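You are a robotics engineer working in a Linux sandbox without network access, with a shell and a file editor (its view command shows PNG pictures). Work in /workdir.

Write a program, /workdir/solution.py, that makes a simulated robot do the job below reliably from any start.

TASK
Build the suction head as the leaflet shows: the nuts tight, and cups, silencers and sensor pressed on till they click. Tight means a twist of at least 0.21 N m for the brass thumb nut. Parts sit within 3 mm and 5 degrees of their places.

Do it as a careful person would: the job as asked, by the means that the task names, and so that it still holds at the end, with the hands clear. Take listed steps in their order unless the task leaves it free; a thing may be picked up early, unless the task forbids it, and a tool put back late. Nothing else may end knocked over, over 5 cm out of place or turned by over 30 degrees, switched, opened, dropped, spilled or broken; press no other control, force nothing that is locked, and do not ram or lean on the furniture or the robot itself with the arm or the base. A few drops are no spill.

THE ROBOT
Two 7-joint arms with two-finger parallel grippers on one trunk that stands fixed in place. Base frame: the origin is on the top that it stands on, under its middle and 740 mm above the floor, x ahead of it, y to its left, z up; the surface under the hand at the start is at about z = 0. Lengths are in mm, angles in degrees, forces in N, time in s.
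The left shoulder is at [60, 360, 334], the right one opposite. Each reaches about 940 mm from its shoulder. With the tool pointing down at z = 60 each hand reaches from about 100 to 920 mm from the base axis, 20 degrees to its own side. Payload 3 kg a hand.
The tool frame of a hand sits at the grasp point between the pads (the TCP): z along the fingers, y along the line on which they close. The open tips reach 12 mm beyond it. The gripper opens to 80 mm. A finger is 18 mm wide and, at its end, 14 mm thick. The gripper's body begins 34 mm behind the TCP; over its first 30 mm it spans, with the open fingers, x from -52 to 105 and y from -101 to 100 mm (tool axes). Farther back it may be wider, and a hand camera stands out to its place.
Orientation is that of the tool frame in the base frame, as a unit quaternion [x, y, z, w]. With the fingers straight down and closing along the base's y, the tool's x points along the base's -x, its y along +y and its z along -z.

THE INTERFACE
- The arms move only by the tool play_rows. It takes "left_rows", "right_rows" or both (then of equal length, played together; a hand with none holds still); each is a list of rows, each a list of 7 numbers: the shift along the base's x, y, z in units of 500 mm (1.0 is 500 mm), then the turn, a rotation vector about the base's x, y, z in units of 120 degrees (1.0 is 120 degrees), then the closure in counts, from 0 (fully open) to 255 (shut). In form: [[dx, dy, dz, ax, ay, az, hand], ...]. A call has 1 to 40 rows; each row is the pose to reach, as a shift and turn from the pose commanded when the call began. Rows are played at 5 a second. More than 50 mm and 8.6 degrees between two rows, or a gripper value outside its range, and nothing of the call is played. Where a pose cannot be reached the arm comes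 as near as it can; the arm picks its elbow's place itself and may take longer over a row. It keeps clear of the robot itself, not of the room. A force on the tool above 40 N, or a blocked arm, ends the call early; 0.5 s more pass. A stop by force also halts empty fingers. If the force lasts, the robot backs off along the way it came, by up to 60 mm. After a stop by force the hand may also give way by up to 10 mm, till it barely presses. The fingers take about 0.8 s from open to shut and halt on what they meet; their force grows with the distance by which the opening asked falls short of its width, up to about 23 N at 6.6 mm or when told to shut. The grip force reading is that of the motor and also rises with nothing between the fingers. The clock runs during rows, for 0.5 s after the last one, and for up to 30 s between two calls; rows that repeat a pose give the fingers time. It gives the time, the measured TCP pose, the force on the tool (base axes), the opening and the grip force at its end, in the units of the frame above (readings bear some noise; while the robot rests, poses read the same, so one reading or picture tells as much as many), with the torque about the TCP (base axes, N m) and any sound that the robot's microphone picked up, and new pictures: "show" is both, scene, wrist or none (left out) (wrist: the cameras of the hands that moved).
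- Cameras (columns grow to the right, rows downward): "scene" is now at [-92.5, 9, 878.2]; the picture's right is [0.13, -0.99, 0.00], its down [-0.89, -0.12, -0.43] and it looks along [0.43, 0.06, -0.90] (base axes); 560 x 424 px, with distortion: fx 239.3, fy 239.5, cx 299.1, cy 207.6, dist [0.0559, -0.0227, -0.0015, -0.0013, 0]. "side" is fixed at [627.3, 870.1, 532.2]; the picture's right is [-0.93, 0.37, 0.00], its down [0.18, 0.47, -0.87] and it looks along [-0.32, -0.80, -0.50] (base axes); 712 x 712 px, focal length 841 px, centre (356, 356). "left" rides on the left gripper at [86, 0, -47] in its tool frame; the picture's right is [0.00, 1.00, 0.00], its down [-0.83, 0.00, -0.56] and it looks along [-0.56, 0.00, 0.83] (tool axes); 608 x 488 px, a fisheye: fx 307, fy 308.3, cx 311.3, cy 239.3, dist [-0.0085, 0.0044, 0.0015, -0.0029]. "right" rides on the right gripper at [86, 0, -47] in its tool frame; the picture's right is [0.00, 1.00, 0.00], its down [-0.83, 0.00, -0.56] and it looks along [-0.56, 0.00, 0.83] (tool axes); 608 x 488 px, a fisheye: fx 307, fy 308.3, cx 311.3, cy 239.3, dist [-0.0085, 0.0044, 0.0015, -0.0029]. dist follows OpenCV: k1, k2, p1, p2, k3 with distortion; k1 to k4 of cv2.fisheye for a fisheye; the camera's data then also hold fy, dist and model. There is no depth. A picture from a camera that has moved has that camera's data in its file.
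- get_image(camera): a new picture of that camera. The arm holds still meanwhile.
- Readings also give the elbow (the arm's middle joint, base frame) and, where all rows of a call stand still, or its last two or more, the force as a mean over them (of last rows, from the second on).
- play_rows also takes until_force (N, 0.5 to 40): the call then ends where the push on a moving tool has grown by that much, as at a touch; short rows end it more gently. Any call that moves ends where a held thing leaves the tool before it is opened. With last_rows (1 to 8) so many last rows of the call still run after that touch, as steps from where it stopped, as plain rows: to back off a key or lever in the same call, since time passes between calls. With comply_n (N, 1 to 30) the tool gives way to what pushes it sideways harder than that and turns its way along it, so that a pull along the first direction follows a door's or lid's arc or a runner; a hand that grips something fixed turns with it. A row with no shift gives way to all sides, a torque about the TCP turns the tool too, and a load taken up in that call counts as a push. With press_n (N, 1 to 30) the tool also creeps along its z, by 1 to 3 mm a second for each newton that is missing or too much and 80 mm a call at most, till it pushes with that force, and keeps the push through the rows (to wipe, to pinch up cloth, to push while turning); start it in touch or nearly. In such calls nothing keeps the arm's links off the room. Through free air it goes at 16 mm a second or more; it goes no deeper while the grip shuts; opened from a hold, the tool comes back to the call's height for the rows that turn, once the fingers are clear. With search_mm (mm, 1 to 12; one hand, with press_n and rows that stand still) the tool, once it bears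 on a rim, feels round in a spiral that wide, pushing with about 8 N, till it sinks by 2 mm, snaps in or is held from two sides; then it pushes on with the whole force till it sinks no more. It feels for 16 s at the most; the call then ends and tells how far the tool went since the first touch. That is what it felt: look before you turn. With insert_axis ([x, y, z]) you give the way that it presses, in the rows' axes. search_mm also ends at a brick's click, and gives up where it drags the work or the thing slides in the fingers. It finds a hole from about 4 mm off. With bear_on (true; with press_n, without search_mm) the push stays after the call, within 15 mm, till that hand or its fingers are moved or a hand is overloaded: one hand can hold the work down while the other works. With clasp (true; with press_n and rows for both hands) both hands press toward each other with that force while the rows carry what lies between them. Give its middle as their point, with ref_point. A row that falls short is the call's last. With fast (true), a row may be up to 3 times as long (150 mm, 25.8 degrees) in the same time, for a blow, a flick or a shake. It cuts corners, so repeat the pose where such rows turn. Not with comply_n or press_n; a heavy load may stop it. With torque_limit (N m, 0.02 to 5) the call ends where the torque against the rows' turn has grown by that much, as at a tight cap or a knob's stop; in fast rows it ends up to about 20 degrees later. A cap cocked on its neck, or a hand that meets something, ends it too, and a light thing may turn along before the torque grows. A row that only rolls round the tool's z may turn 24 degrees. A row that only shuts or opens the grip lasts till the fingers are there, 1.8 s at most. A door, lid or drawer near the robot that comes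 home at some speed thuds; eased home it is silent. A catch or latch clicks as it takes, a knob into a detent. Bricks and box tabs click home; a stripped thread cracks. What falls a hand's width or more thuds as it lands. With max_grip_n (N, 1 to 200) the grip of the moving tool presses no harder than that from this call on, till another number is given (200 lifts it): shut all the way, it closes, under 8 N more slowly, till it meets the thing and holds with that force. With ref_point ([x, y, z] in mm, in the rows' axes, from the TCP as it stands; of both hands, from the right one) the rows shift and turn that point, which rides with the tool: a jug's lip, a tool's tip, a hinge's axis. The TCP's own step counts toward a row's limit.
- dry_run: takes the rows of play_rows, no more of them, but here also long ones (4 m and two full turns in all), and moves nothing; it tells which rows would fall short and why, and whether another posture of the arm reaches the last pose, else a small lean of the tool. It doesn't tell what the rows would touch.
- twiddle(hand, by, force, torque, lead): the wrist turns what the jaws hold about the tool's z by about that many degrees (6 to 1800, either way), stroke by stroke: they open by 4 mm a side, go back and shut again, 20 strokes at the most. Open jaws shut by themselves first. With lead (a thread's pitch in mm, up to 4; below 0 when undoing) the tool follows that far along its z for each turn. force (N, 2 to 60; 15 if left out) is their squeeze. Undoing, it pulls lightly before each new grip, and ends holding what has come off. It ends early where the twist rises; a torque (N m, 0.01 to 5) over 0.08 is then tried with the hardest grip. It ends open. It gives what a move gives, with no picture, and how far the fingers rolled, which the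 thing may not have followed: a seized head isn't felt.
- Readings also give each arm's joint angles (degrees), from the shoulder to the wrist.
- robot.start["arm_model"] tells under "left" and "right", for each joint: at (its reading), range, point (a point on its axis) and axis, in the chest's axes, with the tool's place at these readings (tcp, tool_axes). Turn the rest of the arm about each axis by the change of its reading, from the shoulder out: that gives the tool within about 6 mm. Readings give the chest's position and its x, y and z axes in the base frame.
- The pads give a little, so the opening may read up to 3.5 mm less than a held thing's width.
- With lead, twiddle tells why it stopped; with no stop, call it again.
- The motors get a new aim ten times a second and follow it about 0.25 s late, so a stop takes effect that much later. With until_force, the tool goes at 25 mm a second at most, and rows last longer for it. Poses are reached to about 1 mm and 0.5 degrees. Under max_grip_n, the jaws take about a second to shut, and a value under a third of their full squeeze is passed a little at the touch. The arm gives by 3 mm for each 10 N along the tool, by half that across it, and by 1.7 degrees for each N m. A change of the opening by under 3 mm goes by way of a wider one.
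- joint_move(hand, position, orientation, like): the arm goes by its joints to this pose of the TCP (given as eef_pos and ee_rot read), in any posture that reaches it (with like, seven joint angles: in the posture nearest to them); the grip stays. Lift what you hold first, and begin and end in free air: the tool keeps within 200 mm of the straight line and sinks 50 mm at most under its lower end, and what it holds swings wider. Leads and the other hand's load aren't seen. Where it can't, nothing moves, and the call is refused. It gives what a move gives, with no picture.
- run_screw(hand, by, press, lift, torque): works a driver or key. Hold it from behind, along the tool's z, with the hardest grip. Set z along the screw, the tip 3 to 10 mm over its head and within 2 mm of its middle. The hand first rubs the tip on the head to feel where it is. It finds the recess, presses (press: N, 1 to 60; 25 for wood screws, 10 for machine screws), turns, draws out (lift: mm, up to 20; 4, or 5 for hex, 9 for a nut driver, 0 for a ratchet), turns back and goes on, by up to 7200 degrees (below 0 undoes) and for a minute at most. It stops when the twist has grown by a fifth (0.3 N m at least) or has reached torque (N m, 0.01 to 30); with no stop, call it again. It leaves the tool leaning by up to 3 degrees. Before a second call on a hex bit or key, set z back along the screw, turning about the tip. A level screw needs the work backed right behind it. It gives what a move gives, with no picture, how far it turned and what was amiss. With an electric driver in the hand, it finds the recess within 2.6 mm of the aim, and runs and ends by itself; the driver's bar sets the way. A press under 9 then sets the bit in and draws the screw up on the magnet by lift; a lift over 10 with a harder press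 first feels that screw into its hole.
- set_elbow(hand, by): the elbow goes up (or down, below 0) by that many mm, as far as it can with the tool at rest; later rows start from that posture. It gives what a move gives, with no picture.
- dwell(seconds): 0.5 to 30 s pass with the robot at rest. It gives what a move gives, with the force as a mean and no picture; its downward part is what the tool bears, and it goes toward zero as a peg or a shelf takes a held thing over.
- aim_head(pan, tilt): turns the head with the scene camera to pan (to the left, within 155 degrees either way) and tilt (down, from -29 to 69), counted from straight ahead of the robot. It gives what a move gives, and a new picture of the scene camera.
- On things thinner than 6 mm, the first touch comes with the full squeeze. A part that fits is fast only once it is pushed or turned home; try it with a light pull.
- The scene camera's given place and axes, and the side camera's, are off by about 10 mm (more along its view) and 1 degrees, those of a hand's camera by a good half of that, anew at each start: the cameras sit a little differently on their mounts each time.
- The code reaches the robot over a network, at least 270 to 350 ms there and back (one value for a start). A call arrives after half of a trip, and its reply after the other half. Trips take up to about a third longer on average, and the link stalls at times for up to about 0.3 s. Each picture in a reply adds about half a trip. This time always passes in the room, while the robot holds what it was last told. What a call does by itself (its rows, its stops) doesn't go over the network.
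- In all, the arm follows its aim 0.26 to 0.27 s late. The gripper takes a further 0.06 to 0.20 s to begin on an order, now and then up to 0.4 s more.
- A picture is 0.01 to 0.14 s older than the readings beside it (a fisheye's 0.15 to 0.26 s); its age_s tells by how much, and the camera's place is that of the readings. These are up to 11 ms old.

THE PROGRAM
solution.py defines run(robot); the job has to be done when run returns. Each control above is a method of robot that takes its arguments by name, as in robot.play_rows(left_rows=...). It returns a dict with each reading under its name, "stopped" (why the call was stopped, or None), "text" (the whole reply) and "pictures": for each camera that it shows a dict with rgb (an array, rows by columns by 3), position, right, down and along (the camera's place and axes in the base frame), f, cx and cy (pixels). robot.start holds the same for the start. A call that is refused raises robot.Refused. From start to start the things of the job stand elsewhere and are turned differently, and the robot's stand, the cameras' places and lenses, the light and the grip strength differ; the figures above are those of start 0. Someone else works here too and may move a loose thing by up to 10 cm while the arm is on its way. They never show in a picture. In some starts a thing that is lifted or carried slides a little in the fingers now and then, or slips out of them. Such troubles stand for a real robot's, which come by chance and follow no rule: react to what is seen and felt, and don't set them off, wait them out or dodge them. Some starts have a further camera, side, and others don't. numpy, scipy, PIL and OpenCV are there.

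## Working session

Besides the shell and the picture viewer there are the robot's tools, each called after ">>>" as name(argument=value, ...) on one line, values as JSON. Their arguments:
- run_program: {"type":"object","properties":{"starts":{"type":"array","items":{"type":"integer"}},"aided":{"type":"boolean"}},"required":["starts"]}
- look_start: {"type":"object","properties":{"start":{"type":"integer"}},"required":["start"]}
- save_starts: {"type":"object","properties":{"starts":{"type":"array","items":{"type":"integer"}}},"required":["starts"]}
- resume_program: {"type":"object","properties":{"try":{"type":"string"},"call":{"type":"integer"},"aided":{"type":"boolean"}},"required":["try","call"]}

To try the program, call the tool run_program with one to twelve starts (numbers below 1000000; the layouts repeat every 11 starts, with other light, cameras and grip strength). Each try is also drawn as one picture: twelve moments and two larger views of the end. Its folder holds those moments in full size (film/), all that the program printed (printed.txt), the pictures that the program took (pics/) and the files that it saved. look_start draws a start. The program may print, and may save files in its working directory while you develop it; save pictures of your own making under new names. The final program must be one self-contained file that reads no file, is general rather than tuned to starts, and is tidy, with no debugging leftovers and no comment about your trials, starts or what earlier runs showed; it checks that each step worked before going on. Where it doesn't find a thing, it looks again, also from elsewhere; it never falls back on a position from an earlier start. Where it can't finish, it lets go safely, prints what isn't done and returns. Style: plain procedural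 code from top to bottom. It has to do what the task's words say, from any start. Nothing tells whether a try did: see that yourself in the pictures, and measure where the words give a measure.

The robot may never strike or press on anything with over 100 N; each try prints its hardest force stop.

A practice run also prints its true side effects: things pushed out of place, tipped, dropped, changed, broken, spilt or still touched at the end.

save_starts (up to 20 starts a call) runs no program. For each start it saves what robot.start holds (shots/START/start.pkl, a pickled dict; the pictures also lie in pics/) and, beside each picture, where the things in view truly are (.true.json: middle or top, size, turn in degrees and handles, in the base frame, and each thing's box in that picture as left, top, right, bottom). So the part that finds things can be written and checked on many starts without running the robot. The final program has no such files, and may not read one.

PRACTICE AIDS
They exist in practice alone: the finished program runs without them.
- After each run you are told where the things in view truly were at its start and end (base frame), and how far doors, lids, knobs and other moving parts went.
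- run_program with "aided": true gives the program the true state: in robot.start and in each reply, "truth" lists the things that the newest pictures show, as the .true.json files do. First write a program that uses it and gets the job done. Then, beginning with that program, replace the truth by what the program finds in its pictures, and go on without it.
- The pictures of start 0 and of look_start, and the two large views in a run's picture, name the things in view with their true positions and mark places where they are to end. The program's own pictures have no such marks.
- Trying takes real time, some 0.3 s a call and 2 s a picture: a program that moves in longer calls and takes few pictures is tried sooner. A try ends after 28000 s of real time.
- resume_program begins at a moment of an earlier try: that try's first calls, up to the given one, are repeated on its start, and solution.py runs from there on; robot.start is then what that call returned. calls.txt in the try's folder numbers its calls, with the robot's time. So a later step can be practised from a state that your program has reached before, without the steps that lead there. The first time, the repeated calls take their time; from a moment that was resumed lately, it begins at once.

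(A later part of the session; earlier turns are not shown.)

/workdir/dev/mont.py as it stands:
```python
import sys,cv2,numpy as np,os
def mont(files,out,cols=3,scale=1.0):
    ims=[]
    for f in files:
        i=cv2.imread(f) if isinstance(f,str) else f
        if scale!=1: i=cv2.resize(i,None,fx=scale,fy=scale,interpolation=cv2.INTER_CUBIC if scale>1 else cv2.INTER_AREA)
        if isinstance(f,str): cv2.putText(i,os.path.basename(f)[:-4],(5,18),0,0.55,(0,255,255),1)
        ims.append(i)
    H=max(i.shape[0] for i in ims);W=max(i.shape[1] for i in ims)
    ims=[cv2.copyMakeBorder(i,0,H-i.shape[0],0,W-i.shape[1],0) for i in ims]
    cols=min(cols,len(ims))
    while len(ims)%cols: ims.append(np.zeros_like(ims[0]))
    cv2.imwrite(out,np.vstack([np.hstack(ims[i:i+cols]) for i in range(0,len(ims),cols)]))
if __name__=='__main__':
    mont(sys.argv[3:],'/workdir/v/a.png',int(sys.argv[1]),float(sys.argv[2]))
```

>>> run_program(starts=[4400,4401,4402,4403,4404,4405,4406,4407,4408,4409,4410,4417])

```text
start 4400: the program ran to its end; ended at 1312 s after 495 calls; force stops 0; side effects: none; picture: runs/029_start4400/film.png
truly, at the start (base frame, mm): slotted side plate middle [306.0, 151.0, 31.0], turned 85.0 degrees; slotted side plate middle [380.0, -167.0, 31.0], turned -60.0 degrees; ejector cartridge middle [371.0, -374.0, 21.0], turned 121.0 degrees; ejector cartridge middle [492.0, -115.0, 21.0], turned 164.0 degrees; suction cup middle [264.0, 356.0, 25.0], turned 77.0 degrees; suction cup middle [222.0, 257.0, 17.0], turned -94.0 degrees; suction cup middle [491.0, 176.0, 17.0], turned 90.0 degrees; suction cup middle [134.0, 143.0, 17.0], turned -128.0 degrees; suction cup middle [368.0, 242.0, 17.0], turned 39.0 degrees; suction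 cup middle [607.0, 363.0, 17.0], turned -108.0 degrees; brass thumb nut middle [150.0, 260.0, 8.0], turned 168.0 degrees; brass thumb nut middle [288.0, 515.0, 8.0], turned 98.0 degrees; brass thumb nut middle [197.0, -17.0, 8.0], turned 136.0 degrees; brass thumb nut middle [75.0, -198.0, 8.0], turned -28.0 degrees; silencer middle [508.0, -223.0, 17.0], turned -20.0 degrees; silencer middle [80.0, -92.0, 17.0], turned -144.0 degrees
truly, at the end (base frame, mm): slotted side plate middle [365.0, 128.0, 89.0], turned 90.0 degrees; slotted side plate middle [365.0, -128.0, 89.0], turned -90.0 degrees; ejector cartridge middle [453.0, -30.0, 63.0], turned 166.0 degrees; suction cup middle [333.0, 58.0, 82.0], turned 17.0 degrees; suction cup middle [397.0, 0.0, 82.0], turned -108.0 degrees; suction cup middle [397.0, -58.0, 82.0], turned 60.0 degrees; suction cup middle [333.0, -58.0, 82.0], turned -158.0 degrees; suction cup middle [333.0, 0.0, 82.0], turned -26.0 degrees; suction cup middle [397.0, 58.0, 82.0], turned -139.0 degrees; brass thumb nut middle [333.0, 116.0, 70.0], turned 170.0 degrees; brass thumb nut middle [397.0, 116.0, 70.0], turned 9.0 degrees; brass thumb nut middle [397.0, -116.0, 70.0], turned 174.0 degrees; brass thumb nut middle [333.0, -116.0, 70.0], turned 36.0 degrees; silencer middle [453.0, -30.0, 81.0], turned 10.0 degrees; silencer middle [453.0, 30.0, 81.0], turned -40.0 degrees; carton sensor middle [279.0, 0.0, 66.0], turned 148.0 degrees
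The suction head is built.

start 4401: the program ran to its end; ended at 1358 s after 502 calls; force stops 0; side effects: none; picture: runs/029_start4401/film.png
truly, at the start (base frame, mm): slotted side plate middle [503.0, 379.0, 31.0], turned -17.0 degrees; slotted side plate middle [213.0, 125.0, 31.0], turned 147.0 degrees; ejector cartridge middle [265.0, -214.0, 21.0], turned -95.0 degrees; ejector cartridge middle [268.0, -2.0, 21.0], turned 46.0 degrees; suction cup middle [510.0, 506.0, 17.0], turned -77.0 degrees; suction cup middle [559.0, 620.0, 17.0], turned -112.0 degrees; suction cup middle [84.0, 572.0, 17.0], turned -162.0 degrees; suction cup middle [171.0, 233.0, 17.0], turned 31.0 degrees; suction cup middle [200.0, 320.0, 17.0], turned -45.0 degrees; suction cup middle [334.0, 733.0, 17.0], turned 172.0 degrees; brass thumb nut middle [313.0, 411.0, 8.0], turned -80.0 degrees; brass thumb nut middle [177.0, 440.0, 8.0], turned -147.0 degrees; brass thumb nut middle [172.0, 19.0, 8.0], turned 5.0 degrees; brass thumb nut middle [420.0, 21.0, 8.0], turned 35.0 degrees; silencer middle [152.0, -160.0, 17.0], turned 6.0 degrees; silencer middle [179.0, -28.0, 17.0], turned -166.0 degrees
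truly, at the end (base frame, mm): slotted side plate middle [365.0, 328.0, 89.0], turned 90.0 degrees; slotted side plate middle [365.0, 71.0, 89.0], turned -90.0 degrees; ejector cartridge middle [453.0, 169.0, 63.0], turned -50.0 degrees; ejector cartridge middle [453.0, 229.0, 63.0], turned 91.0 degrees; suction cup middle [333.0, 200.0, 82.0], turned -121.0 degrees; suction cup middle [333.0, 258.0, 82.0], turned -127.0 degrees; suction cup middle [397.0, 200.0, 82.0], turned 77.0 degrees; suction cup middle [397.0, 142.0, 82.0], turned 46.0 degrees; suction cup middle [333.0, 142.0, 82.0], turned -60.0 degrees; suction cup middle [397.0, 258.0, 82.0], turned 112.0 degrees; brass thumb nut middle [333.0, 316.0, 70.0], turned -139.0 degrees; brass thumb nut middle [397.0, 316.0, 70.0], turned 5.0 degrees; brass thumb nut middle [333.0, 84.0, 70.0], turned -67.0 degrees; brass thumb nut middle [397.0, 84.0, 70.0], turned 84.0 degrees; silencer middle [453.0, 170.0, 81.0], turned 51.0 degrees; silencer middle [453.0, 230.0, 81.0], turned -120.0 degrees
The suction head is built.

start 4402: the program ran to its end; ended at 1672 s after 616 calls; force stops 1, the hardest at 40 N; side effects: none; picture: runs/029_start4402/film.png
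truly, at the start (base frame, mm): slotted side plate middle [176.0, 184.0, 31.0], turned -84.0 degrees; slotted side plate middle [332.0, -122.0, 31.0], turned -76.0 degrees; ejector cartridge middle [188.0, -113.0, 21.0], turned 20.0 degrees; ejector cartridge middle [270.0, -338.0, 21.0], turned -120.0 degrees; suction cup middle [523.0, 440.0, 17.0], turned -155.0 degrees; suction cup middle [293.0, 563.0, 17.0], turned 39.0 degrees; suction cup middle [461.0, 475.0, 17.0], turned 98.0 degrees; suction cup middle [184.0, 337.0, 15.0], turned -80.0 degrees; suction cup middle [40.0, 229.0, 17.0], turned -59.0 degrees; suction cup middle [348.0, 417.0, 25.0], turned 142.0 degrees; brass thumb nut middle [133.0, 33.0, 8.0], turned 15.0 degrees; brass thumb nut middle [118.0, 87.0, 8.0], turned 159.0 degrees; brass thumb nut middle [278.0, -438.0, 8.0], turned 52.0 degrees; brass thumb nut middle [357.0, -390.0, 8.0], turned -105.0 degrees; silencer middle [44.0, -200.0, 17.0], turned -119.0 degrees; silencer middle [446.0, -234.0, 17.0], turned 111.0 degrees
truly, at the end (base frame, mm): slotted side plate middle [316.0, 179.0, 89.0], turned 90.0 degrees; slotted side plate middle [314.0, -77.0, 89.0], turned -90.0 degrees; ejector cartridge middle [403.0, 80.0, 63.0], turned 51.0 degrees; ejector cartridge middle [403.0, 20.0, 63.0], turned -73.0 degrees; suction cup middle [283.0, 50.0, 82.0], turned 145.0 degrees; suction cup middle [283.0, 108.0, 82.0], turned -51.0 degrees; suction cup middle [347.0, 108.0, 82.0], turned 53.0 degrees; suction cup middle [283.0, -8.0, 82.0], turned 16.0 degrees; suction cup middle [347.0, -8.0, 82.0], turned 16.0 degrees; suction cup middle [347.0, 50.0, 82.0], turned 112.0 degrees; brass thumb nut middle [347.0, 166.0, 70.0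], turned -73.0 degrees; brass thumb nut middle [283.0, 166.0, 70.0], turned 84.0 degrees; brass thumb nut middle [283.0, -66.0, 70.0], turned 96.0 degrees; brass thumb nut middle [347.0, -66.0, 70.0], turned 43.0 degrees; silencer middle [403.0, 80.0, 81.0], turned -74.0 degrees; silencer middle [403.0, 20.0, 81.0], turned 114.0 degrees
The suction head is built.

start 4403: the program ran to its end; ended at 1317 s after 467 calls; force stops 0; side effects: none; picture: runs/029_start4403/film.png
truly, at the start (base frame, mm): slotted side plate middle [172.0, 25.0, 31.0], turned -3.0 degrees; slotted side plate middle [467.0, -173.0, 31.0], turned -24.0 degrees; ejector cartridge middle [251.0, -232.0, 21.0], turned 3.0 degrees; ejector cartridge middle [495.0, -329.0, 21.0], turned 132.0 degrees; suction cup middle [217.0, 250.0, 17.0], turned 30.0 degrees; suction cup middle [413.0, 219.0, 17.0], turned 139.0 degrees; suction cup middle [476.0, 140.0, 17.0], turned 50.0 degrees; suction cup middle [482.0, 387.0, 17.0], turned -34.0 degrees; suction cup middle [91.0, 224.0, 17.0], turned -178.0 degrees; suction cup middle [306.0, 233.0, 17.0], turned -24.0 degrees; brass thumb nut middle [527.0, 320.0, 8.0], turned -108.0 degrees; brass thumb nut middle [163.0, 440.0, 8.0], turned -12.0 degrees; brass thumb nut middle [214.0, -90.0, 8.0], turned -123.0 degrees; brass thumb nut middle [134.0, -206.0, 8.0], turned 102.0 degrees; silencer middle [254.0, -171.0, 17.0], turned -43.0 degrees; silencer middle [492.0, -400.0, 17.0], turned -90.0 degrees
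truly, at the end (base frame, mm): slotted side plate middle [366.0, 128.0, 89.0], turned 90.0 degrees; slotted side plate middle [366.0, -128.0, 89.0], turned -89.0 degrees; ejector cartridge middle [454.0, 30.0, 63.0], turned 31.0 degrees; ejector cartridge middle [453.0, -30.0, 63.0], turned 162.0 degrees; suction cup middle [397.0, 58.0, 82.0], turned -15.0 degrees; suction cup middle [333.0, -58.0, 82.0], turned 93.0 degrees; suction cup middle [397.0, -58.0, 82.0], turned 65.0 degrees; suction cup middle [333.0, 58.0, 82.0], turned -95.0 degrees; suction cup middle [397.0, 0.0, 82.0], turned 121.0 degrees; suction cup middle [333.0, 0.0, 82.0], turned -55.0 degrees; brass thumb nut middle [397.0, 116.0, 70.0], turned -172.0 degrees; brass thumb nut middle [333.0, 116.0, 70.0], turned -114.0 degrees; brass thumb nut middle [333.0, -116.0, 70.0], turned 162.0 degrees; brass thumb nut middle [397.0, -116.0, 70.0], turned 111.0 degrees; silencer middle [453.0, 30.0, 81.0], turned -13.0 degrees; silencer middle [453.0, -30.0, 81.0], turned -46.0 degrees
The suction head is built.

start 4404: the program ran to its end; ended at 1516 s after 535 calls; force stops 1, the hardest at 40 N; side effects: none; picture: runs/029_start4404/film.png
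truly, at the start (base frame, mm): slotted side plate middle [171.0, 73.0, 31.0], turned -19.0 degrees; slotted side plate middle [406.0, -126.0, 31.0], turned -86.0 degrees; ejector cartridge middle [335.0, -394.0, 21.0], turned -63.0 degrees; ejector cartridge middle [399.0, -296.0, 21.0], turned 42.0 degrees; suction cup middle [494.0, 357.0, 17.0], turned -162.0 degrees; suction cup middle [238.0, 225.0, 17.0], turned -180.0 degrees; suction cup middle [390.0, 596.0, 17.0], turned 77.0 degrees; suction cup middle [466.0, 271.0, 17.0], turned -50.0 degrees; suction cup middle [302.0, 361.0, 17.0], turned -160.0 degrees; suction cup middle [301.0, 604.0, 17.0], turned 59.0 degrees; brass thumb nut middle [485.0, 140.0, 8.0], turned 167.0 degrees; brass thumb nut middle [207.0, -79.0, 8.0], turned 105.0 degrees; brass thumb nut middle [511.0, 31.0, 8.0], turned 30.0 degrees; silencer middle [296.0, -95.0, 17.0], turned 79.0 degrees; silencer middle [174.0, -181.0, 17.0], turned -39.0 degrees; carton sensor middle [154.0, -91.0, 23.0], turned -37.0 degrees
truly, at the end (base frame, mm): slotted side plate middle [365.0, 227.0, 89.0], turned 89.0 degrees; slotted side plate middle [365.0, -27.0, 89.0], turned -90.0 degrees; ejector cartridge middle [453.0, 70.0, 63.0], turned -1.0 degrees; ejector cartridge middle [453.0, 130.0, 63.0], turned 88.0 degrees; suction cup middle [397.0, 100.0, 82.0], turned 168.0 degrees; suction cup middle [397.0, 42.0, 82.0], turned -120.0 degrees; suction cup middle [397.0, 158.0, 82.0], turned 62.0 degrees; suction cup middle [333.0, 42.0, 82.0], turned -64.0 degrees; suction cup middle [333.0, 100.0, 82.0], turned -174.0 degrees; suction cup middle [333.0, 158.0, 82.0], turned -16.0 degrees; brass thumb nut middle [397.0, 216.0,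 70.0], turned -51.0 degrees; brass thumb nut middle [333.0, 216.0, 70.0], turned 85.0 degrees; brass thumb nut middle [397.0, -16.0, 70.0], turned 39.0 degrees; brass thumb nut middle [333.0, -16.0, 70.0], turned 39.0 degrees; silencer middle [453.0, 130.0, 81.0], turned -173.0 degrees; silencer middle [453.0, 70.0, 81.0], turned 6.0 degrees
The suction head is built.

start 4405: the program ran to its end; ended at 1632 s after 536 calls; force stops 2, the hardest at 40 N; side effects: none; picture: runs/029_start4405/film.png
truly, at the start (base frame, mm): slotted side plate middle [516.0, 223.0, 31.0], turned 78.0 degrees; slotted side plate middle [337.0, -164.0, 31.0], turned -104.0 degrees; ejector cartridge middle [225.0, -29.0, 21.0], turned -58.0 degrees; ejector cartridge middle [151.0, -109.0, 21.0], turned -49.0 degrees; suction cup middle [284.0, 225.0, 17.0], turned 176.0 degrees; suction cup middle [201.0, 405.0, 17.0], turned -17.0 degrees; suction cup middle [505.0, 308.0, 17.0], turned 30.0 degrees; suction cup middle [175.0, 183.0, 17.0], turned 41.0 degrees; suction cup middle [286.0, 487.0, 17.0], turned -65.0 degrees; suction cup middle [516.0, 73.0, 17.0], turned 57.0 degrees; brass thumb nut middle [150.0, 74.0, 8.0], turned 40.0 degrees; brass thumb nut middle [452.0, 494.0, 8.0], turned -80.0 degrees; brass thumb nut middle [212.0, -324.0, 8.0], turned -91.0 degrees; brass thumb nut middle [518.0, -40.0, 8.0], turned 59.0 degrees; silencer middle [167.0, -423.0, 17.0], turned 134.0 degrees; silencer middle [263.0, -435.0, 17.0], turned -78.0 degrees
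truly, at the end (base frame, mm): slotted side plate middle [365.0, 128.0, 89.0], turned 90.0 degrees; slotted side plate middle [365.0, -129.0, 89.0], turned -90.0 degrees; ejector cartridge middle [453.0, 29.0, 63.0], turned -28.0 degrees; ejector cartridge middle [454.0, -30.0, 63.0], turned -19.0 degrees; suction cup middle [397.0, 0.0, 82.0], turned 146.0 degrees; suction cup middle [397.0, 58.0, 82.0], turned -108.0 degrees; suction cup middle [333.0, 0.0, 82.0], turned -15.0 degrees; suction cup middle [333.0, -58.0, 82.0], turned -3.0 degrees; suction cup middle [333.0, 58.0, 82.0], turned -140.0 degrees; suction cup middle [397.0, -58.0, 82.0], turned -32.0 degrees; brass thumb nut middle [397.0, 116.0, 70.0], turned 57.0 degrees; brass thumb nut middle [333.0, 116.0, 70.0], turned 163.0 degrees; brass thumb nut middle [397.0, -116.0, 70.0], turned -47.0 degrees; brass thumb nut middle [333.0, -116.0, 70.0], turned 90.0 degrees; silencer middle [453.0, 30.0, 81.0], turned -136.0 degrees; silencer middle [453.0, -30.0, 81.0], turned -18.0 degrees
The suction head is built.

start 4406: the program ran to its end; ended at 1531 s after 569 calls; force stops 5, the hardest at 46 N; side effects: none; picture: runs/029_start4406/film.png
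truly, at the start (base frame, mm): slotted side plate middle [397.0, 105.0, 31.0], turned 78.0 degrees; slotted side plate middle [398.0, -296.0, 31.0], turned 164.0 degrees; ejector cartridge middle [172.0, -86.0, 21.0], turned -26.0 degrees; ejector cartridge middle [232.0, -267.0, 21.0], turned -36.0 degrees; suction cup middle [215.0, 384.0, 17.0], turned -159.0 degrees; suction cup middle [30.0, 223.0, 17.0], turned -163.0 degrees; suction cup middle [451.0, -45.0, 17.0], turned 175.0 degrees; suction cup middle [115.0, 51.0, 17.0], turned 162.0 degrees; suction cup middle [355.0, 196.0, 25.0], turned 75.0 degrees; suction cup middle [443.0, 237.0, 17.0], turned 88.0 degrees; brass thumb nut middle [159.0, -35.0, 8.0], turned -106.0 degrees; brass thumb nut middle [243.0, 128.0, 8.0], turned 26.0 degrees; brass thumb nut middle [490.0, -390.0, 8.0], turned 33.0 degrees; brass thumb nut middle [249.0, -547.0, 8.0], turned -112.0 degrees; silencer middle [207.0, -335.0, 17.0], turned 101.0 degrees; silencer middle [372.0, -477.0, 17.0], turned -44.0 degrees
truly, at the end (base frame, mm): slotted side plate middle [316.0, 27.0, 89.0], turned 90.0 degrees; slotted side plate middle [315.0, -229.0, 89.0], turned -90.0 degrees; ejector cartridge middle [403.0, -70.0, 63.0], turned 17.0 degrees; ejector cartridge middle [404.0, -130.0, 63.0], turned -13.0 degrees; suction cup middle [283.0, -100.0, 82.0], turned -142.0 degrees; suction cup middle [283.0, -42.0, 82.0], turned -133.0 degrees; suction cup middle [347.0, -158.0, 82.0], turned 131.0 degrees; suction cup middle [283.0, -158.0, 82.0], turned 132.0 degrees; suction cup middle [347.0, -100.0, 82.0], turned 60.0 degrees; suction cup middle [347.0, -42.0, 82.0], turned 73.0 degrees; brass thumb nut middle [347.0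, 16.0, 70.0], turned -6.0 degrees; brass thumb nut middle [283.0, 16.0, 70.0], turned 38.0 degrees; brass thumb nut middle [283.0, -216.0, 70.0], turned 84.0 degrees; brass thumb nut middle [347.0, -216.0, 70.0], turned 25.0 degrees; silencer middle [403.0, -70.0, 81.0], turned 131.0 degrees; silencer middle [403.0, -130.0, 81.0], turned 1.0 degrees
The suction head is built.

start 4407: the program ran to its end; ended at 1662 s after 652 calls; force stops 1, the hardest at 40 N; side effects: none; picture: runs/029_start4407/film.png
truly, at the start (base frame, mm): slotted side plate middle [370.0, 131.0, 31.0], turned 89.0 degrees; slotted side plate middle [126.0, -227.0, 31.0], turned 18.0 degrees; ejector cartridge middle [261.0, -119.0, 21.0], turned -35.0 degrees; ejector cartridge middle [534.0, -371.0, 21.0], turned 15.0 degrees; suction cup middle [574.0, 286.0, 17.0], turned 55.0 degrees; suction cup middle [436.0, 237.0, 17.0], turned 158.0 degrees; suction cup middle [358.0, 479.0, 17.0], turned -137.0 degrees; suction cup middle [192.0, 102.0, 17.0], turned 67.0 degrees; suction cup middle [64.0, 238.0, 17.0], turned -77.0 degrees; suction cup middle [473.0, 173.0, 17.0], turned 16.0 degrees; brass thumb nut middle [266.0, 485.0, 8.0], turned -82.0 degrees; brass thumb nut middle [138.0, 5.0, 8.0], turned 9.0 degrees; brass thumb nut middle [220.0, 16.0, 8.0], turned -89.0 degrees; brass thumb nut middle [208.0, -436.0, 8.0], turned -83.0 degrees; silencer middle [268.0, -173.0, 17.0], turned -76.0 degrees; silencer middle [448.0, -133.0, 17.0], turned 63.0 degrees
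truly, at the end (base frame, mm): slotted side plate middle [364.0, 128.0, 89.0], turned 90.0 degrees; slotted side plate middle [366.0, -129.0, 89.0], turned -90.0 degrees; ejector cartridge middle [453.0, 30.0, 63.0], turned -31.0 degrees; ejector cartridge middle [453.0, -30.0, 63.0], turned 45.0 degrees; suction cup middle [333.0, 58.0, 82.0], turned 56.0 degrees; suction cup middle [397.0, 0.0, 82.0], turned 142.0 degrees; suction cup middle [397.0, 58.0, 82.0], turned 164.0 degrees; suction cup middle [333.0, -58.0, 82.0], turned 37.0 degrees; suction cup middle [333.0, 0.0, 82.0], turned -92.0 degrees; suction cup middle [397.0, -58.0, 82.0], turned 16.0 degrees; brass thumb nut middle [397.0, 116.0, 70.0], turned 176.0 degrees; brass thumb nut middle [397.0, -116.0, 70.0], turned 85.0 degrees; brass thumb nut middle [333.0, 116.0, 70.0], turned -141.0 degrees; brass thumb nut middle [333.0, -116.0, 70.0], turned -127.0 degrees; silencer middle [453.0, -30.0, 81.0], turned -90.0 degrees; silencer middle [453.0, 30.0, 81.0], turned 63.0 degrees
The suction head is built.

start 4408: the program ran to its end; ended at 1233 s after 408 calls; force stops 2, the hardest at 42 N; side effects: none; picture: runs/029_start4408/film.png
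truly, at the start (base frame, mm): slotted side plate middle [443.0, 113.0, 31.0], turned -67.0 degrees; slotted side plate middle [517.0, -305.0, 31.0], turned 178.0 degrees; ejector cartridge middle [188.0, -135.0, 21.0], turned 173.0 degrees; ejector cartridge middle [174.0, -548.0, 21.0], turned -1.0 degrees; suction cup middle [266.0, 333.0, 15.0], turned 7.0 degrees; suction cup middle [601.0, 232.0, 17.0], turned 163.0 degrees; suction cup middle [558.0, 354.0, 17.0], turned -99.0 degrees; suction cup middle [190.0, 195.0, 17.0], turned -112.0 degrees; suction cup middle [246.0, 92.0, 17.0], turned 33.0 degrees; suction cup middle [388.0, 383.0, 17.0], turned -31.0 degrees; brass thumb nut middle [174.0, -19.0, 8.0], turned 123.0 degrees; brass thumb nut middle [479.0, 16.0, 8.0], turned 19.0 degrees; brass thumb nut middle [234.0, 17.0, 8.0], turned -151.0 degrees; brass thumb nut middle [125.0, -157.0, 8.0], turned 18.0 degrees; silencer middle [450.0, -548.0, 17.0], turned 51.0 degrees; silencer middle [475.0, -400.0, 17.0], turned -105.0 degrees
truly, at the end (base frame, mm): slotted side plate middle [365.0, 29.0, 89.0], turned 90.0 degrees; slotted side plate middle [365.0, -229.0, 89.0], turned -90.0 degrees; ejector cartridge middle [453.0, -71.0, 63.0], turned -156.0 degrees; ejector cartridge middle [453.0, -130.0, 63.0], turned 88.0 degrees; suction cup middle [333.0, -100.0, 82.0], turned -74.0 degrees; suction cup middle [397.0, -100.0, 82.0], turned 133.0 degrees; suction cup middle [397.0, -42.0, 82.0], turned -114.0 degrees; suction cup middle [333.0, -158.0, 82.0], turned -26.0 degrees; suction cup middle [397.0, -158.0, 82.0], turned -28.0 degrees; suction cup middle [333.0, -42.0, 82.0], turned -91.0 degrees; brass thumb nut middle [333.0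, -216.0, 70.0], turned -161.0 degrees; brass thumb nut middle [397.0, 16.0, 70.0], turned 92.0 degrees; brass thumb nut middle [333.0, 16.0, 70.0], turned 164.0 degrees; brass thumb nut middle [397.0, -216.0, 70.0], turned 47.0 degrees; silencer middle [453.0, -130.0, 81.0], turned 111.0 degrees; silencer middle [453.0, -70.0, 81.0], turned -60.0 degrees
The suction head is built.

start 4409: the program ran to its end; ended at 1400 s after 481 calls; force stops 0; side effects: none; picture: runs/029_start4409/film.png
truly, at the start (base frame, mm): slotted side plate middle [370.0, 110.0, 31.0], turned 57.0 degrees; slotted side plate middle [303.0, -294.0, 31.0], turned -77.0 degrees; ejector cartridge middle [295.0, -182.0, 21.0], turned -108.0 degrees; ejector cartridge middle [476.0, -209.0, 21.0], turned 164.0 degrees; suction cup middle [196.0, -17.0, 17.0], turned -173.0 degrees; suction cup middle [260.0, -17.0, 17.0], turned 5.0 degrees; suction cup middle [189.0, 265.0, 17.0], turned -171.0 degrees; suction cup middle [408.0, 381.0, 17.0], turned 124.0 degrees; suction cup middle [593.0, 304.0, 17.0], turned 165.0 degrees; suction cup middle [504.0, 160.0, 17.0], turned 26.0 degrees; brass thumb nut middle [222.0, 96.0, 8.0], turned 173.0 degrees; brass thumb nut middle [145.0, 206.0, 8.0], turned -1.0 degrees; brass thumb nut middle [301.0, -498.0, 8.0], turned -93.0 degrees; brass thumb nut middle [202.0, -91.0, 8.0], turned 40.0 degrees; silencer middle [114.0, -240.0, 17.0], turned -60.0 degrees; silencer middle [477.0, -524.0, 17.0], turned -178.0 degrees
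truly, at the end (base frame, mm): slotted side plate middle [366.0, 28.0, 89.0], turned 90.0 degrees; slotted side plate middle [365.0, -229.0, 89.0], turned -90.0 degrees; ejector cartridge middle [452.0, -131.0, 63.0], turned 164.0 degrees; suction cup middle [333.0, -158.0, 82.0], turned -173.0 degrees; suction cup middle [397.0, -158.0, 82.0], turned 46.0 degrees; suction cup middle [333.0, -100.0, 82.0], turned 159.0 degrees; suction cup middle [333.0, -42.0, 82.0], turned 63.0 degrees; suction cup middle [397.0, -42.0, 82.0], turned 150.0 degrees; suction cup middle [397.0, -100.0, 82.0], turned 11.0 degrees; brass thumb nut middle [397.0, 16.0, 70.0], turned 172.0 degrees; brass thumb nut middle [333.0, 16.0, 70.0], turned -32.0 degrees; brass thumb nut middle [397.0, -216.0, 70.0], turned 55.0 degrees; brass thumb nut middle [333.0, -216.0, 70.0], turned 9.0 degrees; silencer middle [453.0, -70.0, 81.0], turned 31.0 degrees; silencer middle [453.0, -130.0, 81.0], turned -133.0 degrees; carton sensor middle [279.0, -100.0, 66.0], turned 134.0 degrees
The suction head is built.

start 4410: the program ran to its end; ended at 1609 s after 562 calls; force stops 1, the hardest at 40 N; side effects: none; picture: runs/029_start4410/film.png
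truly, at the start (base frame, mm): slotted side plate middle [473.0, -14.0, 31.0], turned 17.0 degrees; slotted side plate middle [401.0, -406.0, 31.0], turned 95.0 degrees; ejector cartridge middle [144.0, -535.0, 21.0], turned 36.0 degrees; ejector cartridge middle [499.0, -270.0, 21.0], turned -105.0 degrees; suction cup middle [518.0, 94.0, 17.0], turned -125.0 degrees; suction cup middle [512.0, 209.0, 17.0], turned -42.0 degrees; suction cup middle [323.0, 66.0, 15.0], turned 164.0 degrees; suction cup middle [117.0, -18.0, 17.0], turned -73.0 degrees; suction cup middle [77.0, 47.0, 17.0], turned 103.0 degrees; suction cup middle [249.0, 244.0, 16.0], turned -161.0 degrees; brass thumb nut middle [356.0, 274.0, 8.0], turned 34.0 degrees; brass thumb nut middle [243.0, -144.0, 8.0], turned -134.0 degrees; brass thumb nut middle [314.0, -606.0, 8.0], turned 145.0 degrees; brass thumb nut middle [214.0, -406.0, 8.0], turned -157.0 degrees; silencer middle [121.0, -489.0, 17.0], turned 111.0 degrees; silencer middle [446.0, -599.0, 17.0], turned -90.0 degrees
truly, at the end (base frame, mm): slotted side plate middle [364.0, -72.0, 89.0], turned 90.0 degrees; slotted side plate middle [365.0, -329.0, 89.0], turned -90.0 degrees; ejector cartridge middle [452.0, -229.0, 63.0], turned 134.0 degrees; ejector cartridge middle [453.0, -170.0, 63.0], turned -89.0 degrees; suction cup middle [397.0, -200.0, 82.0], turned -109.0 degrees; suction cup middle [333.0, -142.0, 82.0], turned -87.0 degrees; suction cup middle [333.0, -200.0, 82.0], turned -180.0 degrees; suction cup middle [333.0, -258.0, 82.0], turned -103.0 degrees; suction cup middle [397.0, -258.0, 82.0], turned -31.0 degrees; suction cup middle [397.0, -142.0, 82.0], turned 152.0 degrees; brass thumb nut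 middle [397.0, -84.0, 70.0], turned -46.0 degrees; brass thumb nut middle [333.0, -84.0, 70.0], turned 168.0 degrees; brass thumb nut middle [397.0, -316.0, 70.0], turned -80.0 degrees; brass thumb nut middle [333.0, -316.0, 70.0], turned -44.0 degrees; silencer middle [453.0, -170.0, 81.0], turned -163.0 degrees; silencer middle [453.0, -230.0, 81.0], turned -30.0 degrees
The suction head is built.

start 4417: the program ran to its end; ended at 1438 s after 512 calls; force stops 1, the hardest at 40 N; side effects: none; picture: runs/029_start4417/film.png
truly, at the start (base frame, mm): slotted side plate middle [397.0, 105.0, 31.0], turned 78.0 degrees; slotted side plate middle [398.0, -296.0, 31.0], turned 164.0 degrees; ejector cartridge middle [172.0, -86.0, 21.0], turned -26.0 degrees; ejector cartridge middle [232.0, -267.0, 21.0], turned -36.0 degrees; suction cup middle [215.0, 384.0, 17.0], turned -159.0 degrees; suction cup middle [30.0, 223.0, 17.0], turned -163.0 degrees; suction cup middle [451.0, -45.0, 17.0], turned 175.0 degrees; suction cup middle [115.0, 51.0, 17.0], turned 162.0 degrees; suction cup middle [355.0, 196.0, 25.0], turned 75.0 degrees; suction cup middle [443.0, 237.0, 17.0], turned 88.0 degrees; brass thumb nut middle [159.0, -35.0, 8.0], turned -106.0 degrees; brass thumb nut middle [243.0, 128.0, 8.0], turned 26.0 degrees; brass thumb nut middle [490.0, -390.0, 8.0], turned 33.0 degrees; brass thumb nut middle [249.0, -547.0, 8.0], turned -112.0 degrees; silencer middle [207.0, -335.0, 17.0], turned 101.0 degrees; silencer middle [372.0, -477.0, 17.0], turned -44.0 degrees
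truly, at the end (base frame, mm): slotted side plate middle [316.0, 28.0, 89.0], turned 90.0 degrees; slotted side plate middle [316.0, -228.0, 89.0], turned -90.0 degrees; ejector cartridge middle [403.0, -71.0, 63.0], turned 19.0 degrees; ejector cartridge middle [403.0, -130.0, 63.0], turned -7.0 degrees; suction cup middle [283.0, -42.0, 82.0], turned 110.0 degrees; suction cup middle [283.0, -100.0, 82.0], turned -29.0 degrees; suction cup middle [347.0, -158.0, 82.0], turned -169.0 degrees; suction cup middle [283.0, -158.0, 82.0], turned 117.0 degrees; suction cup middle [347.0, -100.0, 82.0], turned 88.0 degrees; suction cup middle [347.0, -42.0, 82.0], turned 0.0 degrees; brass thumb nut middle [347.0, 16.0, 70.0], turned -5.0 degrees; brass thumb nut middle [283.0, 16.0, 70.0], turned 30.0 degrees; brass thumb nut middle [283.0, -216.0, 70.0], turned 86.0 degrees; brass thumb nut middle [347.0, -216.0, 70.0], turned 40.0 degrees; silencer middle [403.0, -70.0, 81.0], turned 132.0 degrees; silencer middle [403.0, -130.0, 81.0], turned 1.0 degrees
The suction head is built.
```

```bash
cd /workdir/dev; python - <<'E'
from lib import *
ims=[]
for d in sorted(glob.glob('../runs/029_*')):
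    fs=sorted(glob.glob(d+'/pics/*.png'),key=lambda f:int(os.path.basename(f).split('_')[0]))
    im=cv2.imread(fs[-1])[40:400,100:520].copy();cv2.putText(im,d[-4:],(4,16),0,0.6,(0,255,255),2);ims.append(im)
mont(ims,'../v/a.png',4)
print(fs[-3:],os.listdir(d+'/film'),open(fs[-1][:-3]+'json').read()[:600])
E
tail -3 ../runs/029_start4406/calls.txt
```

```text
['../runs/029_start4417/pics/566_right.png', '../runs/029_start4417/pics/567_right.png', '../runs/029_start4417/pics/568_right.png'] ['10_1261s.png', '06_511s.png', '05_319s.png', '03_157s.png', '07_703s.png', '00_0s.png', '09_1079s.png', '11_1438s.png', '02_104s.png', '04_228s.png', '08_916s.png', '01_42s.png'] {"position": [354.7, -241.6, 245.1], "right": [-0.8681, -0.4964, 0.0016], "down": [-0.4658, 0.8158, 0.3428], "along": [-0.1715, 0.2968, -0.9394], "f": 307.0, "cx": 311.3, "cy": 239.3, "fy": 308.3, "dist": [-0.0085, 0.0044, 0.0015, -0.0029], "model": "fisheye", "age_s": 0.225}
567 1523.1 s play_rows
568 1527.2 s play_rows
569 1531.1 s play_rows
```

View /workdir/v/a.png

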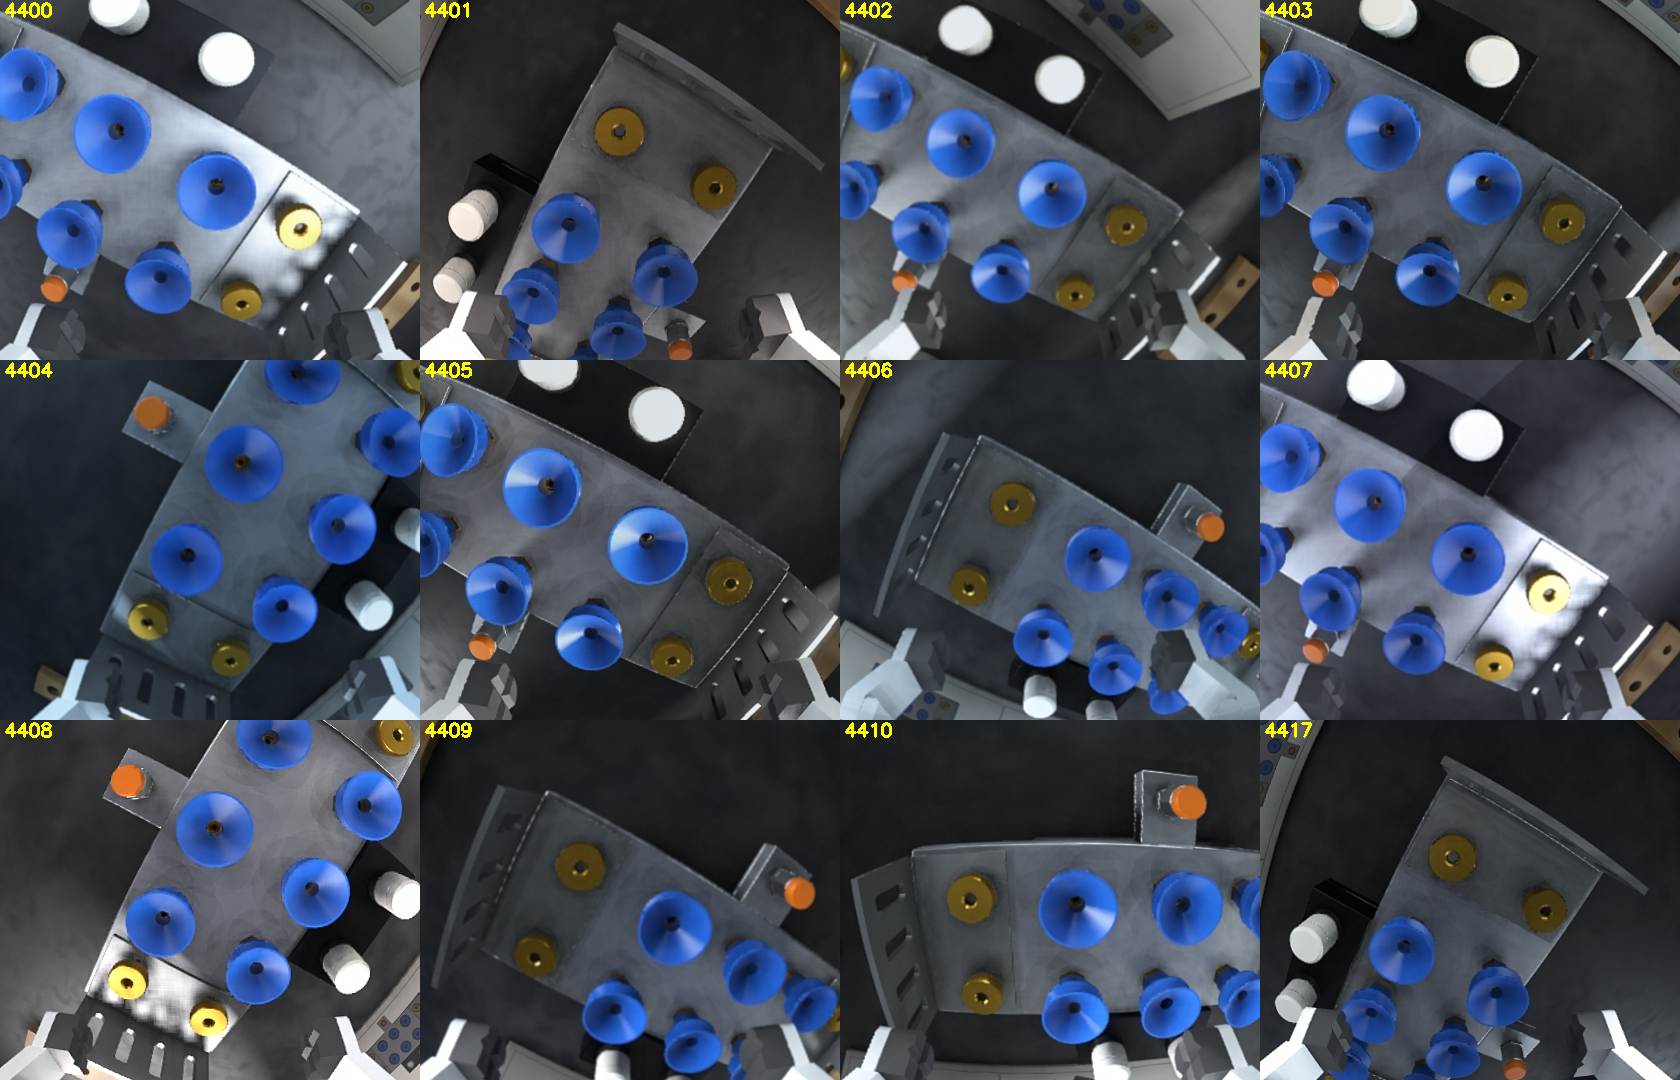

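```bash
cd /workdir && cmp solution.py solution_029.py && echo same && wc -l solution.py && python -m py_compile solution.py && echo compiles && grep -nE "open\(|pickle|imread|np\.load|truth|imwrite|\.save\(" solution.py; ls; ls -d */* | grep -E "029" | head -30
```

```text
same
1746 solution.py
compiles
__pycache__
dev
pics
runs
shots
solution.py
solution_029.py
src
src_022
src_025
src_028
src_029
src_bak1
start0
v
runs/029_start4400
runs/029_start4401
runs/029_start4402
runs/029_start4403
runs/029_start4404
runs/029_start4405
runs/029_start4406
runs/029_start4407
runs/029_start4408
runs/029_start4409
runs/029_start4410
runs/029_start4417
src_029/a_head.py
src_029/b_see.py
src_029/c_find.py
src_029/d_move.py
src_029/e_plan.py
src_029/f_do.py
```

```bash
cd /workdir && grep -n "print(" solution.py; echo ----; grep -niE "start [0-9]|trial|earlier run|debug|TODO" solution.py; echo ----; tail -120 solution.py
```

```text
1746:    print("Not done: " + ", ".join(undone) if undone else "The suction head is built.")
----
478:    trials = [match("leaflet", views[:6], blockers, frame_of, (x, 0, yaw), (40, 60, 8), 3)
480:    numbers, score = match("leaflet", views, blockers, frame_of, max(trials, key=lambda trial: trial[1])[0], (10, 20, 3), 2)
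556:    trials = [fit_part(kind, views[:3], blockers, (x, y, 0), ground, 180, (10, 10, 0), 2)]
559:        trials.append(fit_part(kind, views[:3], blockers, start, ground, tilt, (12, 12, 35), 2))
560:    trials = [refit(trial, views, blockers, 4, 2) for trial in sorted(trials, key=lambda trial: -trial["score"])[:3]]
561:    best = max([standing] + trials, key=lambda trial: trial["score"] + 0.04 * (trial["tilt"] == 0))
649:    trials = [fit_part(kind, views, blockers, start, MANIFOLD_TOP + rise, tilt, (6, 6, 6), 1)
651:    return [refit(trial, views, blockers, 3, 2) for trial in sorted(trials, key=lambda trial: -trial["score"])[:10]]
----
    def frame_of(numbers):
        return seat["frame"] @ frame(numbers)

    others = dict(job, filled=[other for other in job["filled"] if other is not seat])
    numbers, score = match(seat["kind"], views, sight_blockers(others), frame_of, (0, 0, rise / 2), (1, 1, 1 + rise / 2), 2)
    return score, numbers[2]


def put_in(job, hand, grip, seat, end):
    """Makes a part fast in its seat, and grips it anew if it slips into the seat or pops off. Tells whether it is in."""
    kind = seat["kind"]
    for _ in range(4):
        home = not is_empty(job, hand) and (screw_on(job, hand, seat, end) if kind == "nut" else press_in(job, hand, kind, end))
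        if not home and not is_empty(job, hand):
            break
        leeway = 0 if home else ENTRY[kind]
        score, rise = seen_in_seat(job, [let_go(job, hand, grip, sink=1.0 * (kind in CLICKS))], seat, leeway)
        if home and kind == "nut":
            return True
        if score < UNSEEN:
            score, rise = seen_in_seat(job, views_around(job, middle_of(seat), 3, 25), seat, leeway)
        if score < UNSEEN:
            return look_again(job, seat)
        if home and (kind not in CLICKS or has_clicked(job)):
            return True
        park(job, other_hand(hand))
        job["opening"][hand], pose = grip["width"] + 9, shifted(end, (0, 0, rise))
        if travel(job, hand, backed_off(pose, 45)):
            settle(job, hand, pose)
        set_grip(job, hand, 0)
    return put_aside(job, hand, kind, grip)


def bring(job, part, seat):
    """Has one go at bringing a part to a seat, or a step nearer to it. Tells whether there was a way to try."""
    plan = choose_plan(job, part, seat)
    grip = plan and take(job, part, plan)
    if not grip:
        return bool(plan)
    kind, hand, seat, end = part["kind"], plan["hand"], plan["seat"], plan["finish"][0]
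    failed = move(job, hand, plan["carry"]) or not holds(job, hand, grip, seat)
    lost_over_seat = seat and is_empty(job, hand) and length(pose_now(job, hand)[:2] - end[:2]) < 40
    if failed and not lost_over_seat:
        put_aside(job, hand, kind, grip)
    elif not seat:
        set_down(job, hand, kind, grip, end)
    elif put_in(job, hand, grip, seat, seated_pose(grip["held"], seat, end[3])):
        job["seats"] = [other for other in job["seats"] if other is not seat]
        job["filled"].append(seat)
    return True


def make_room(job, part):
    """Moves away a loose part that keeps the hand from getting at another. Tells whether there was one to try."""
    others = sorted((other for other in job["parts"] if other is not part),
                    key=lambda other: length(middle_of(other) - middle_of(part)))
    if not any(plans(dict(job, parts=[part]), part, None, grips_on(part) + edge_grips_on(part) + side_grips_on(part))):
        return False
    return any(length(middle_of(other) - middle_of(part)) < 170 and bring(job, other, None) for other in others)


def clear_the_way(job):
    """Moves into the open the loose parts that the hand could not get at once the earlier ones are on."""
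    for part in list(job["parts"]):
        near = min(distance_to(solid, middle_of(part)) for solid in manifold_boxes(job["base"])) < 130
        if near and not part.get("stays") and any(part is other for other in job["parts"]):
            earlier = list(HEIGHT)[:list(HEIGHT).index(part["kind"]) + 1]
            later = dict(job, filled=job["filled"] + [seat for seat in job["seats"] if seat["kind"] in earlier],
                         parts=[other for other in job["parts"] if other["kind"] not in earlier[:-1]])
            part["stays"] = any(plans(later, part, None, grips_on(part))) or not bring(job, part, None)


def fit_all(job, kind):
    """Fills the seats of one kind, from the side of the hand that is at work."""
    for _ in range(6 + 4 * still_needed(job, kind)):
        if not still_needed(job, kind):
            return
        if not any(part["kind"] == kind for part in job["parts"]):
            search_everywhere(job, kind)
        clear_the_way(job)
        parts, seats = (sorted((thing for thing in job[things] if thing["kind"] == kind), key=lambda thing: thing["frame"][1, 3],
                               reverse=bool(is_parked(job, "right"))) for things in ("parts", "seats"))
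        if not any(bring(job, part, seats[0]) for part in parts) and not any(make_room(job, part) for part in parts):
            return


def inspect(job):
    """Looks the head over, and takes up again each seat that its part is gone from. The silencers hide the cartridges."""
    views = [view for y in (70, -70) for view in views_around(job, apply(job["base"], (0, y, 0)), 2, 20)]
    for seat in list(job["filled"]):
        if views and seat["kind"] != "cartridge" and seen_in_seat(job, views, seat)[0] < UNSEEN - 0.04:
            job["filled"] = [other for other in job["filled"] if other is not seat]
            job["seats"].append(seat)


def arm_models(start):
    return {hand: {"at": np.array(model["at"]), "low": np.array(model["range"])[:, 0], "high": np.array(model["range"])[:, 1],
                   "points": np.array(model["point"]) + start["chest position"], "axes": np.array(model["axis"]),
                   "tool": measured_tool(start, hand)} for hand, model in start["arm_model"].items()}


def run(robot):
    """Maps the table, fits the parts kind by kind, looks the head over, and says what is left undone."""
    job = {"robot": robot, "reply": robot.start, "sounds": "", "arms": arm_models(robot.start),
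           "opening": {hand: 80 for hand in HANDS}, "mounts": {hand: np.zeros(6) for hand in HANDS},
           "fixed": stand_boxes(), "fittings": [], "boards": [], "parts": [], "doubtful": [], "long shots": 4, "failed": [],
           "seats": [{"kind": seat[0]} for seat in SEATS], "filled": []}
    for _ in range(3 if survey(job) else 0):
        for kind in HEIGHT:
            fit_all(job, kind)
            if still_needed(job, kind):
                break
        inspect(job)
        if not job["seats"]:
            break
    for hand in HANDS:
        park(job, hand)
    undone = ["%d x %s not fitted" % (still_needed(job, kind), kind) for kind in HEIGHT if still_needed(job, kind)]
    undone += ["a %s is not fast" % seat["kind"] for seat in job["filled"] if seat.get("slack")]
    print("Not done: " + ", ".join(undone) if undone else "The suction head is built.")
```

```bash
cd /workdir && for d in runs/029_*; do echo "$d: $(tail -1 $d/printed.txt)"; done; ls runs/029_start4400; head -5 runs/029_start4400/calls.txt
```

```text
runs/029_start4400: The suction head is built.
runs/029_start4401: The suction head is built.
runs/029_start4402: The suction head is built.
runs/029_start4403: The suction head is built.
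runs/029_start4404: The suction head is built.
runs/029_start4405: The suction head is built.
runs/029_start4406: The suction head is built.
runs/029_start4407: The suction head is built.
runs/029_start4408: The suction head is built.
runs/029_start4409: The suction head is built.
runs/029_start4410: The suction head is built.
runs/029_start4417: The suction head is built.
calls.txt
film
film.png
pics
printed.txt
solution.py
1 2.4 s play_rows
2 5.3 s play_rows
3 10.3 s play_rows
4 13.5 s play_rows
5 18.1 s play_rows
```

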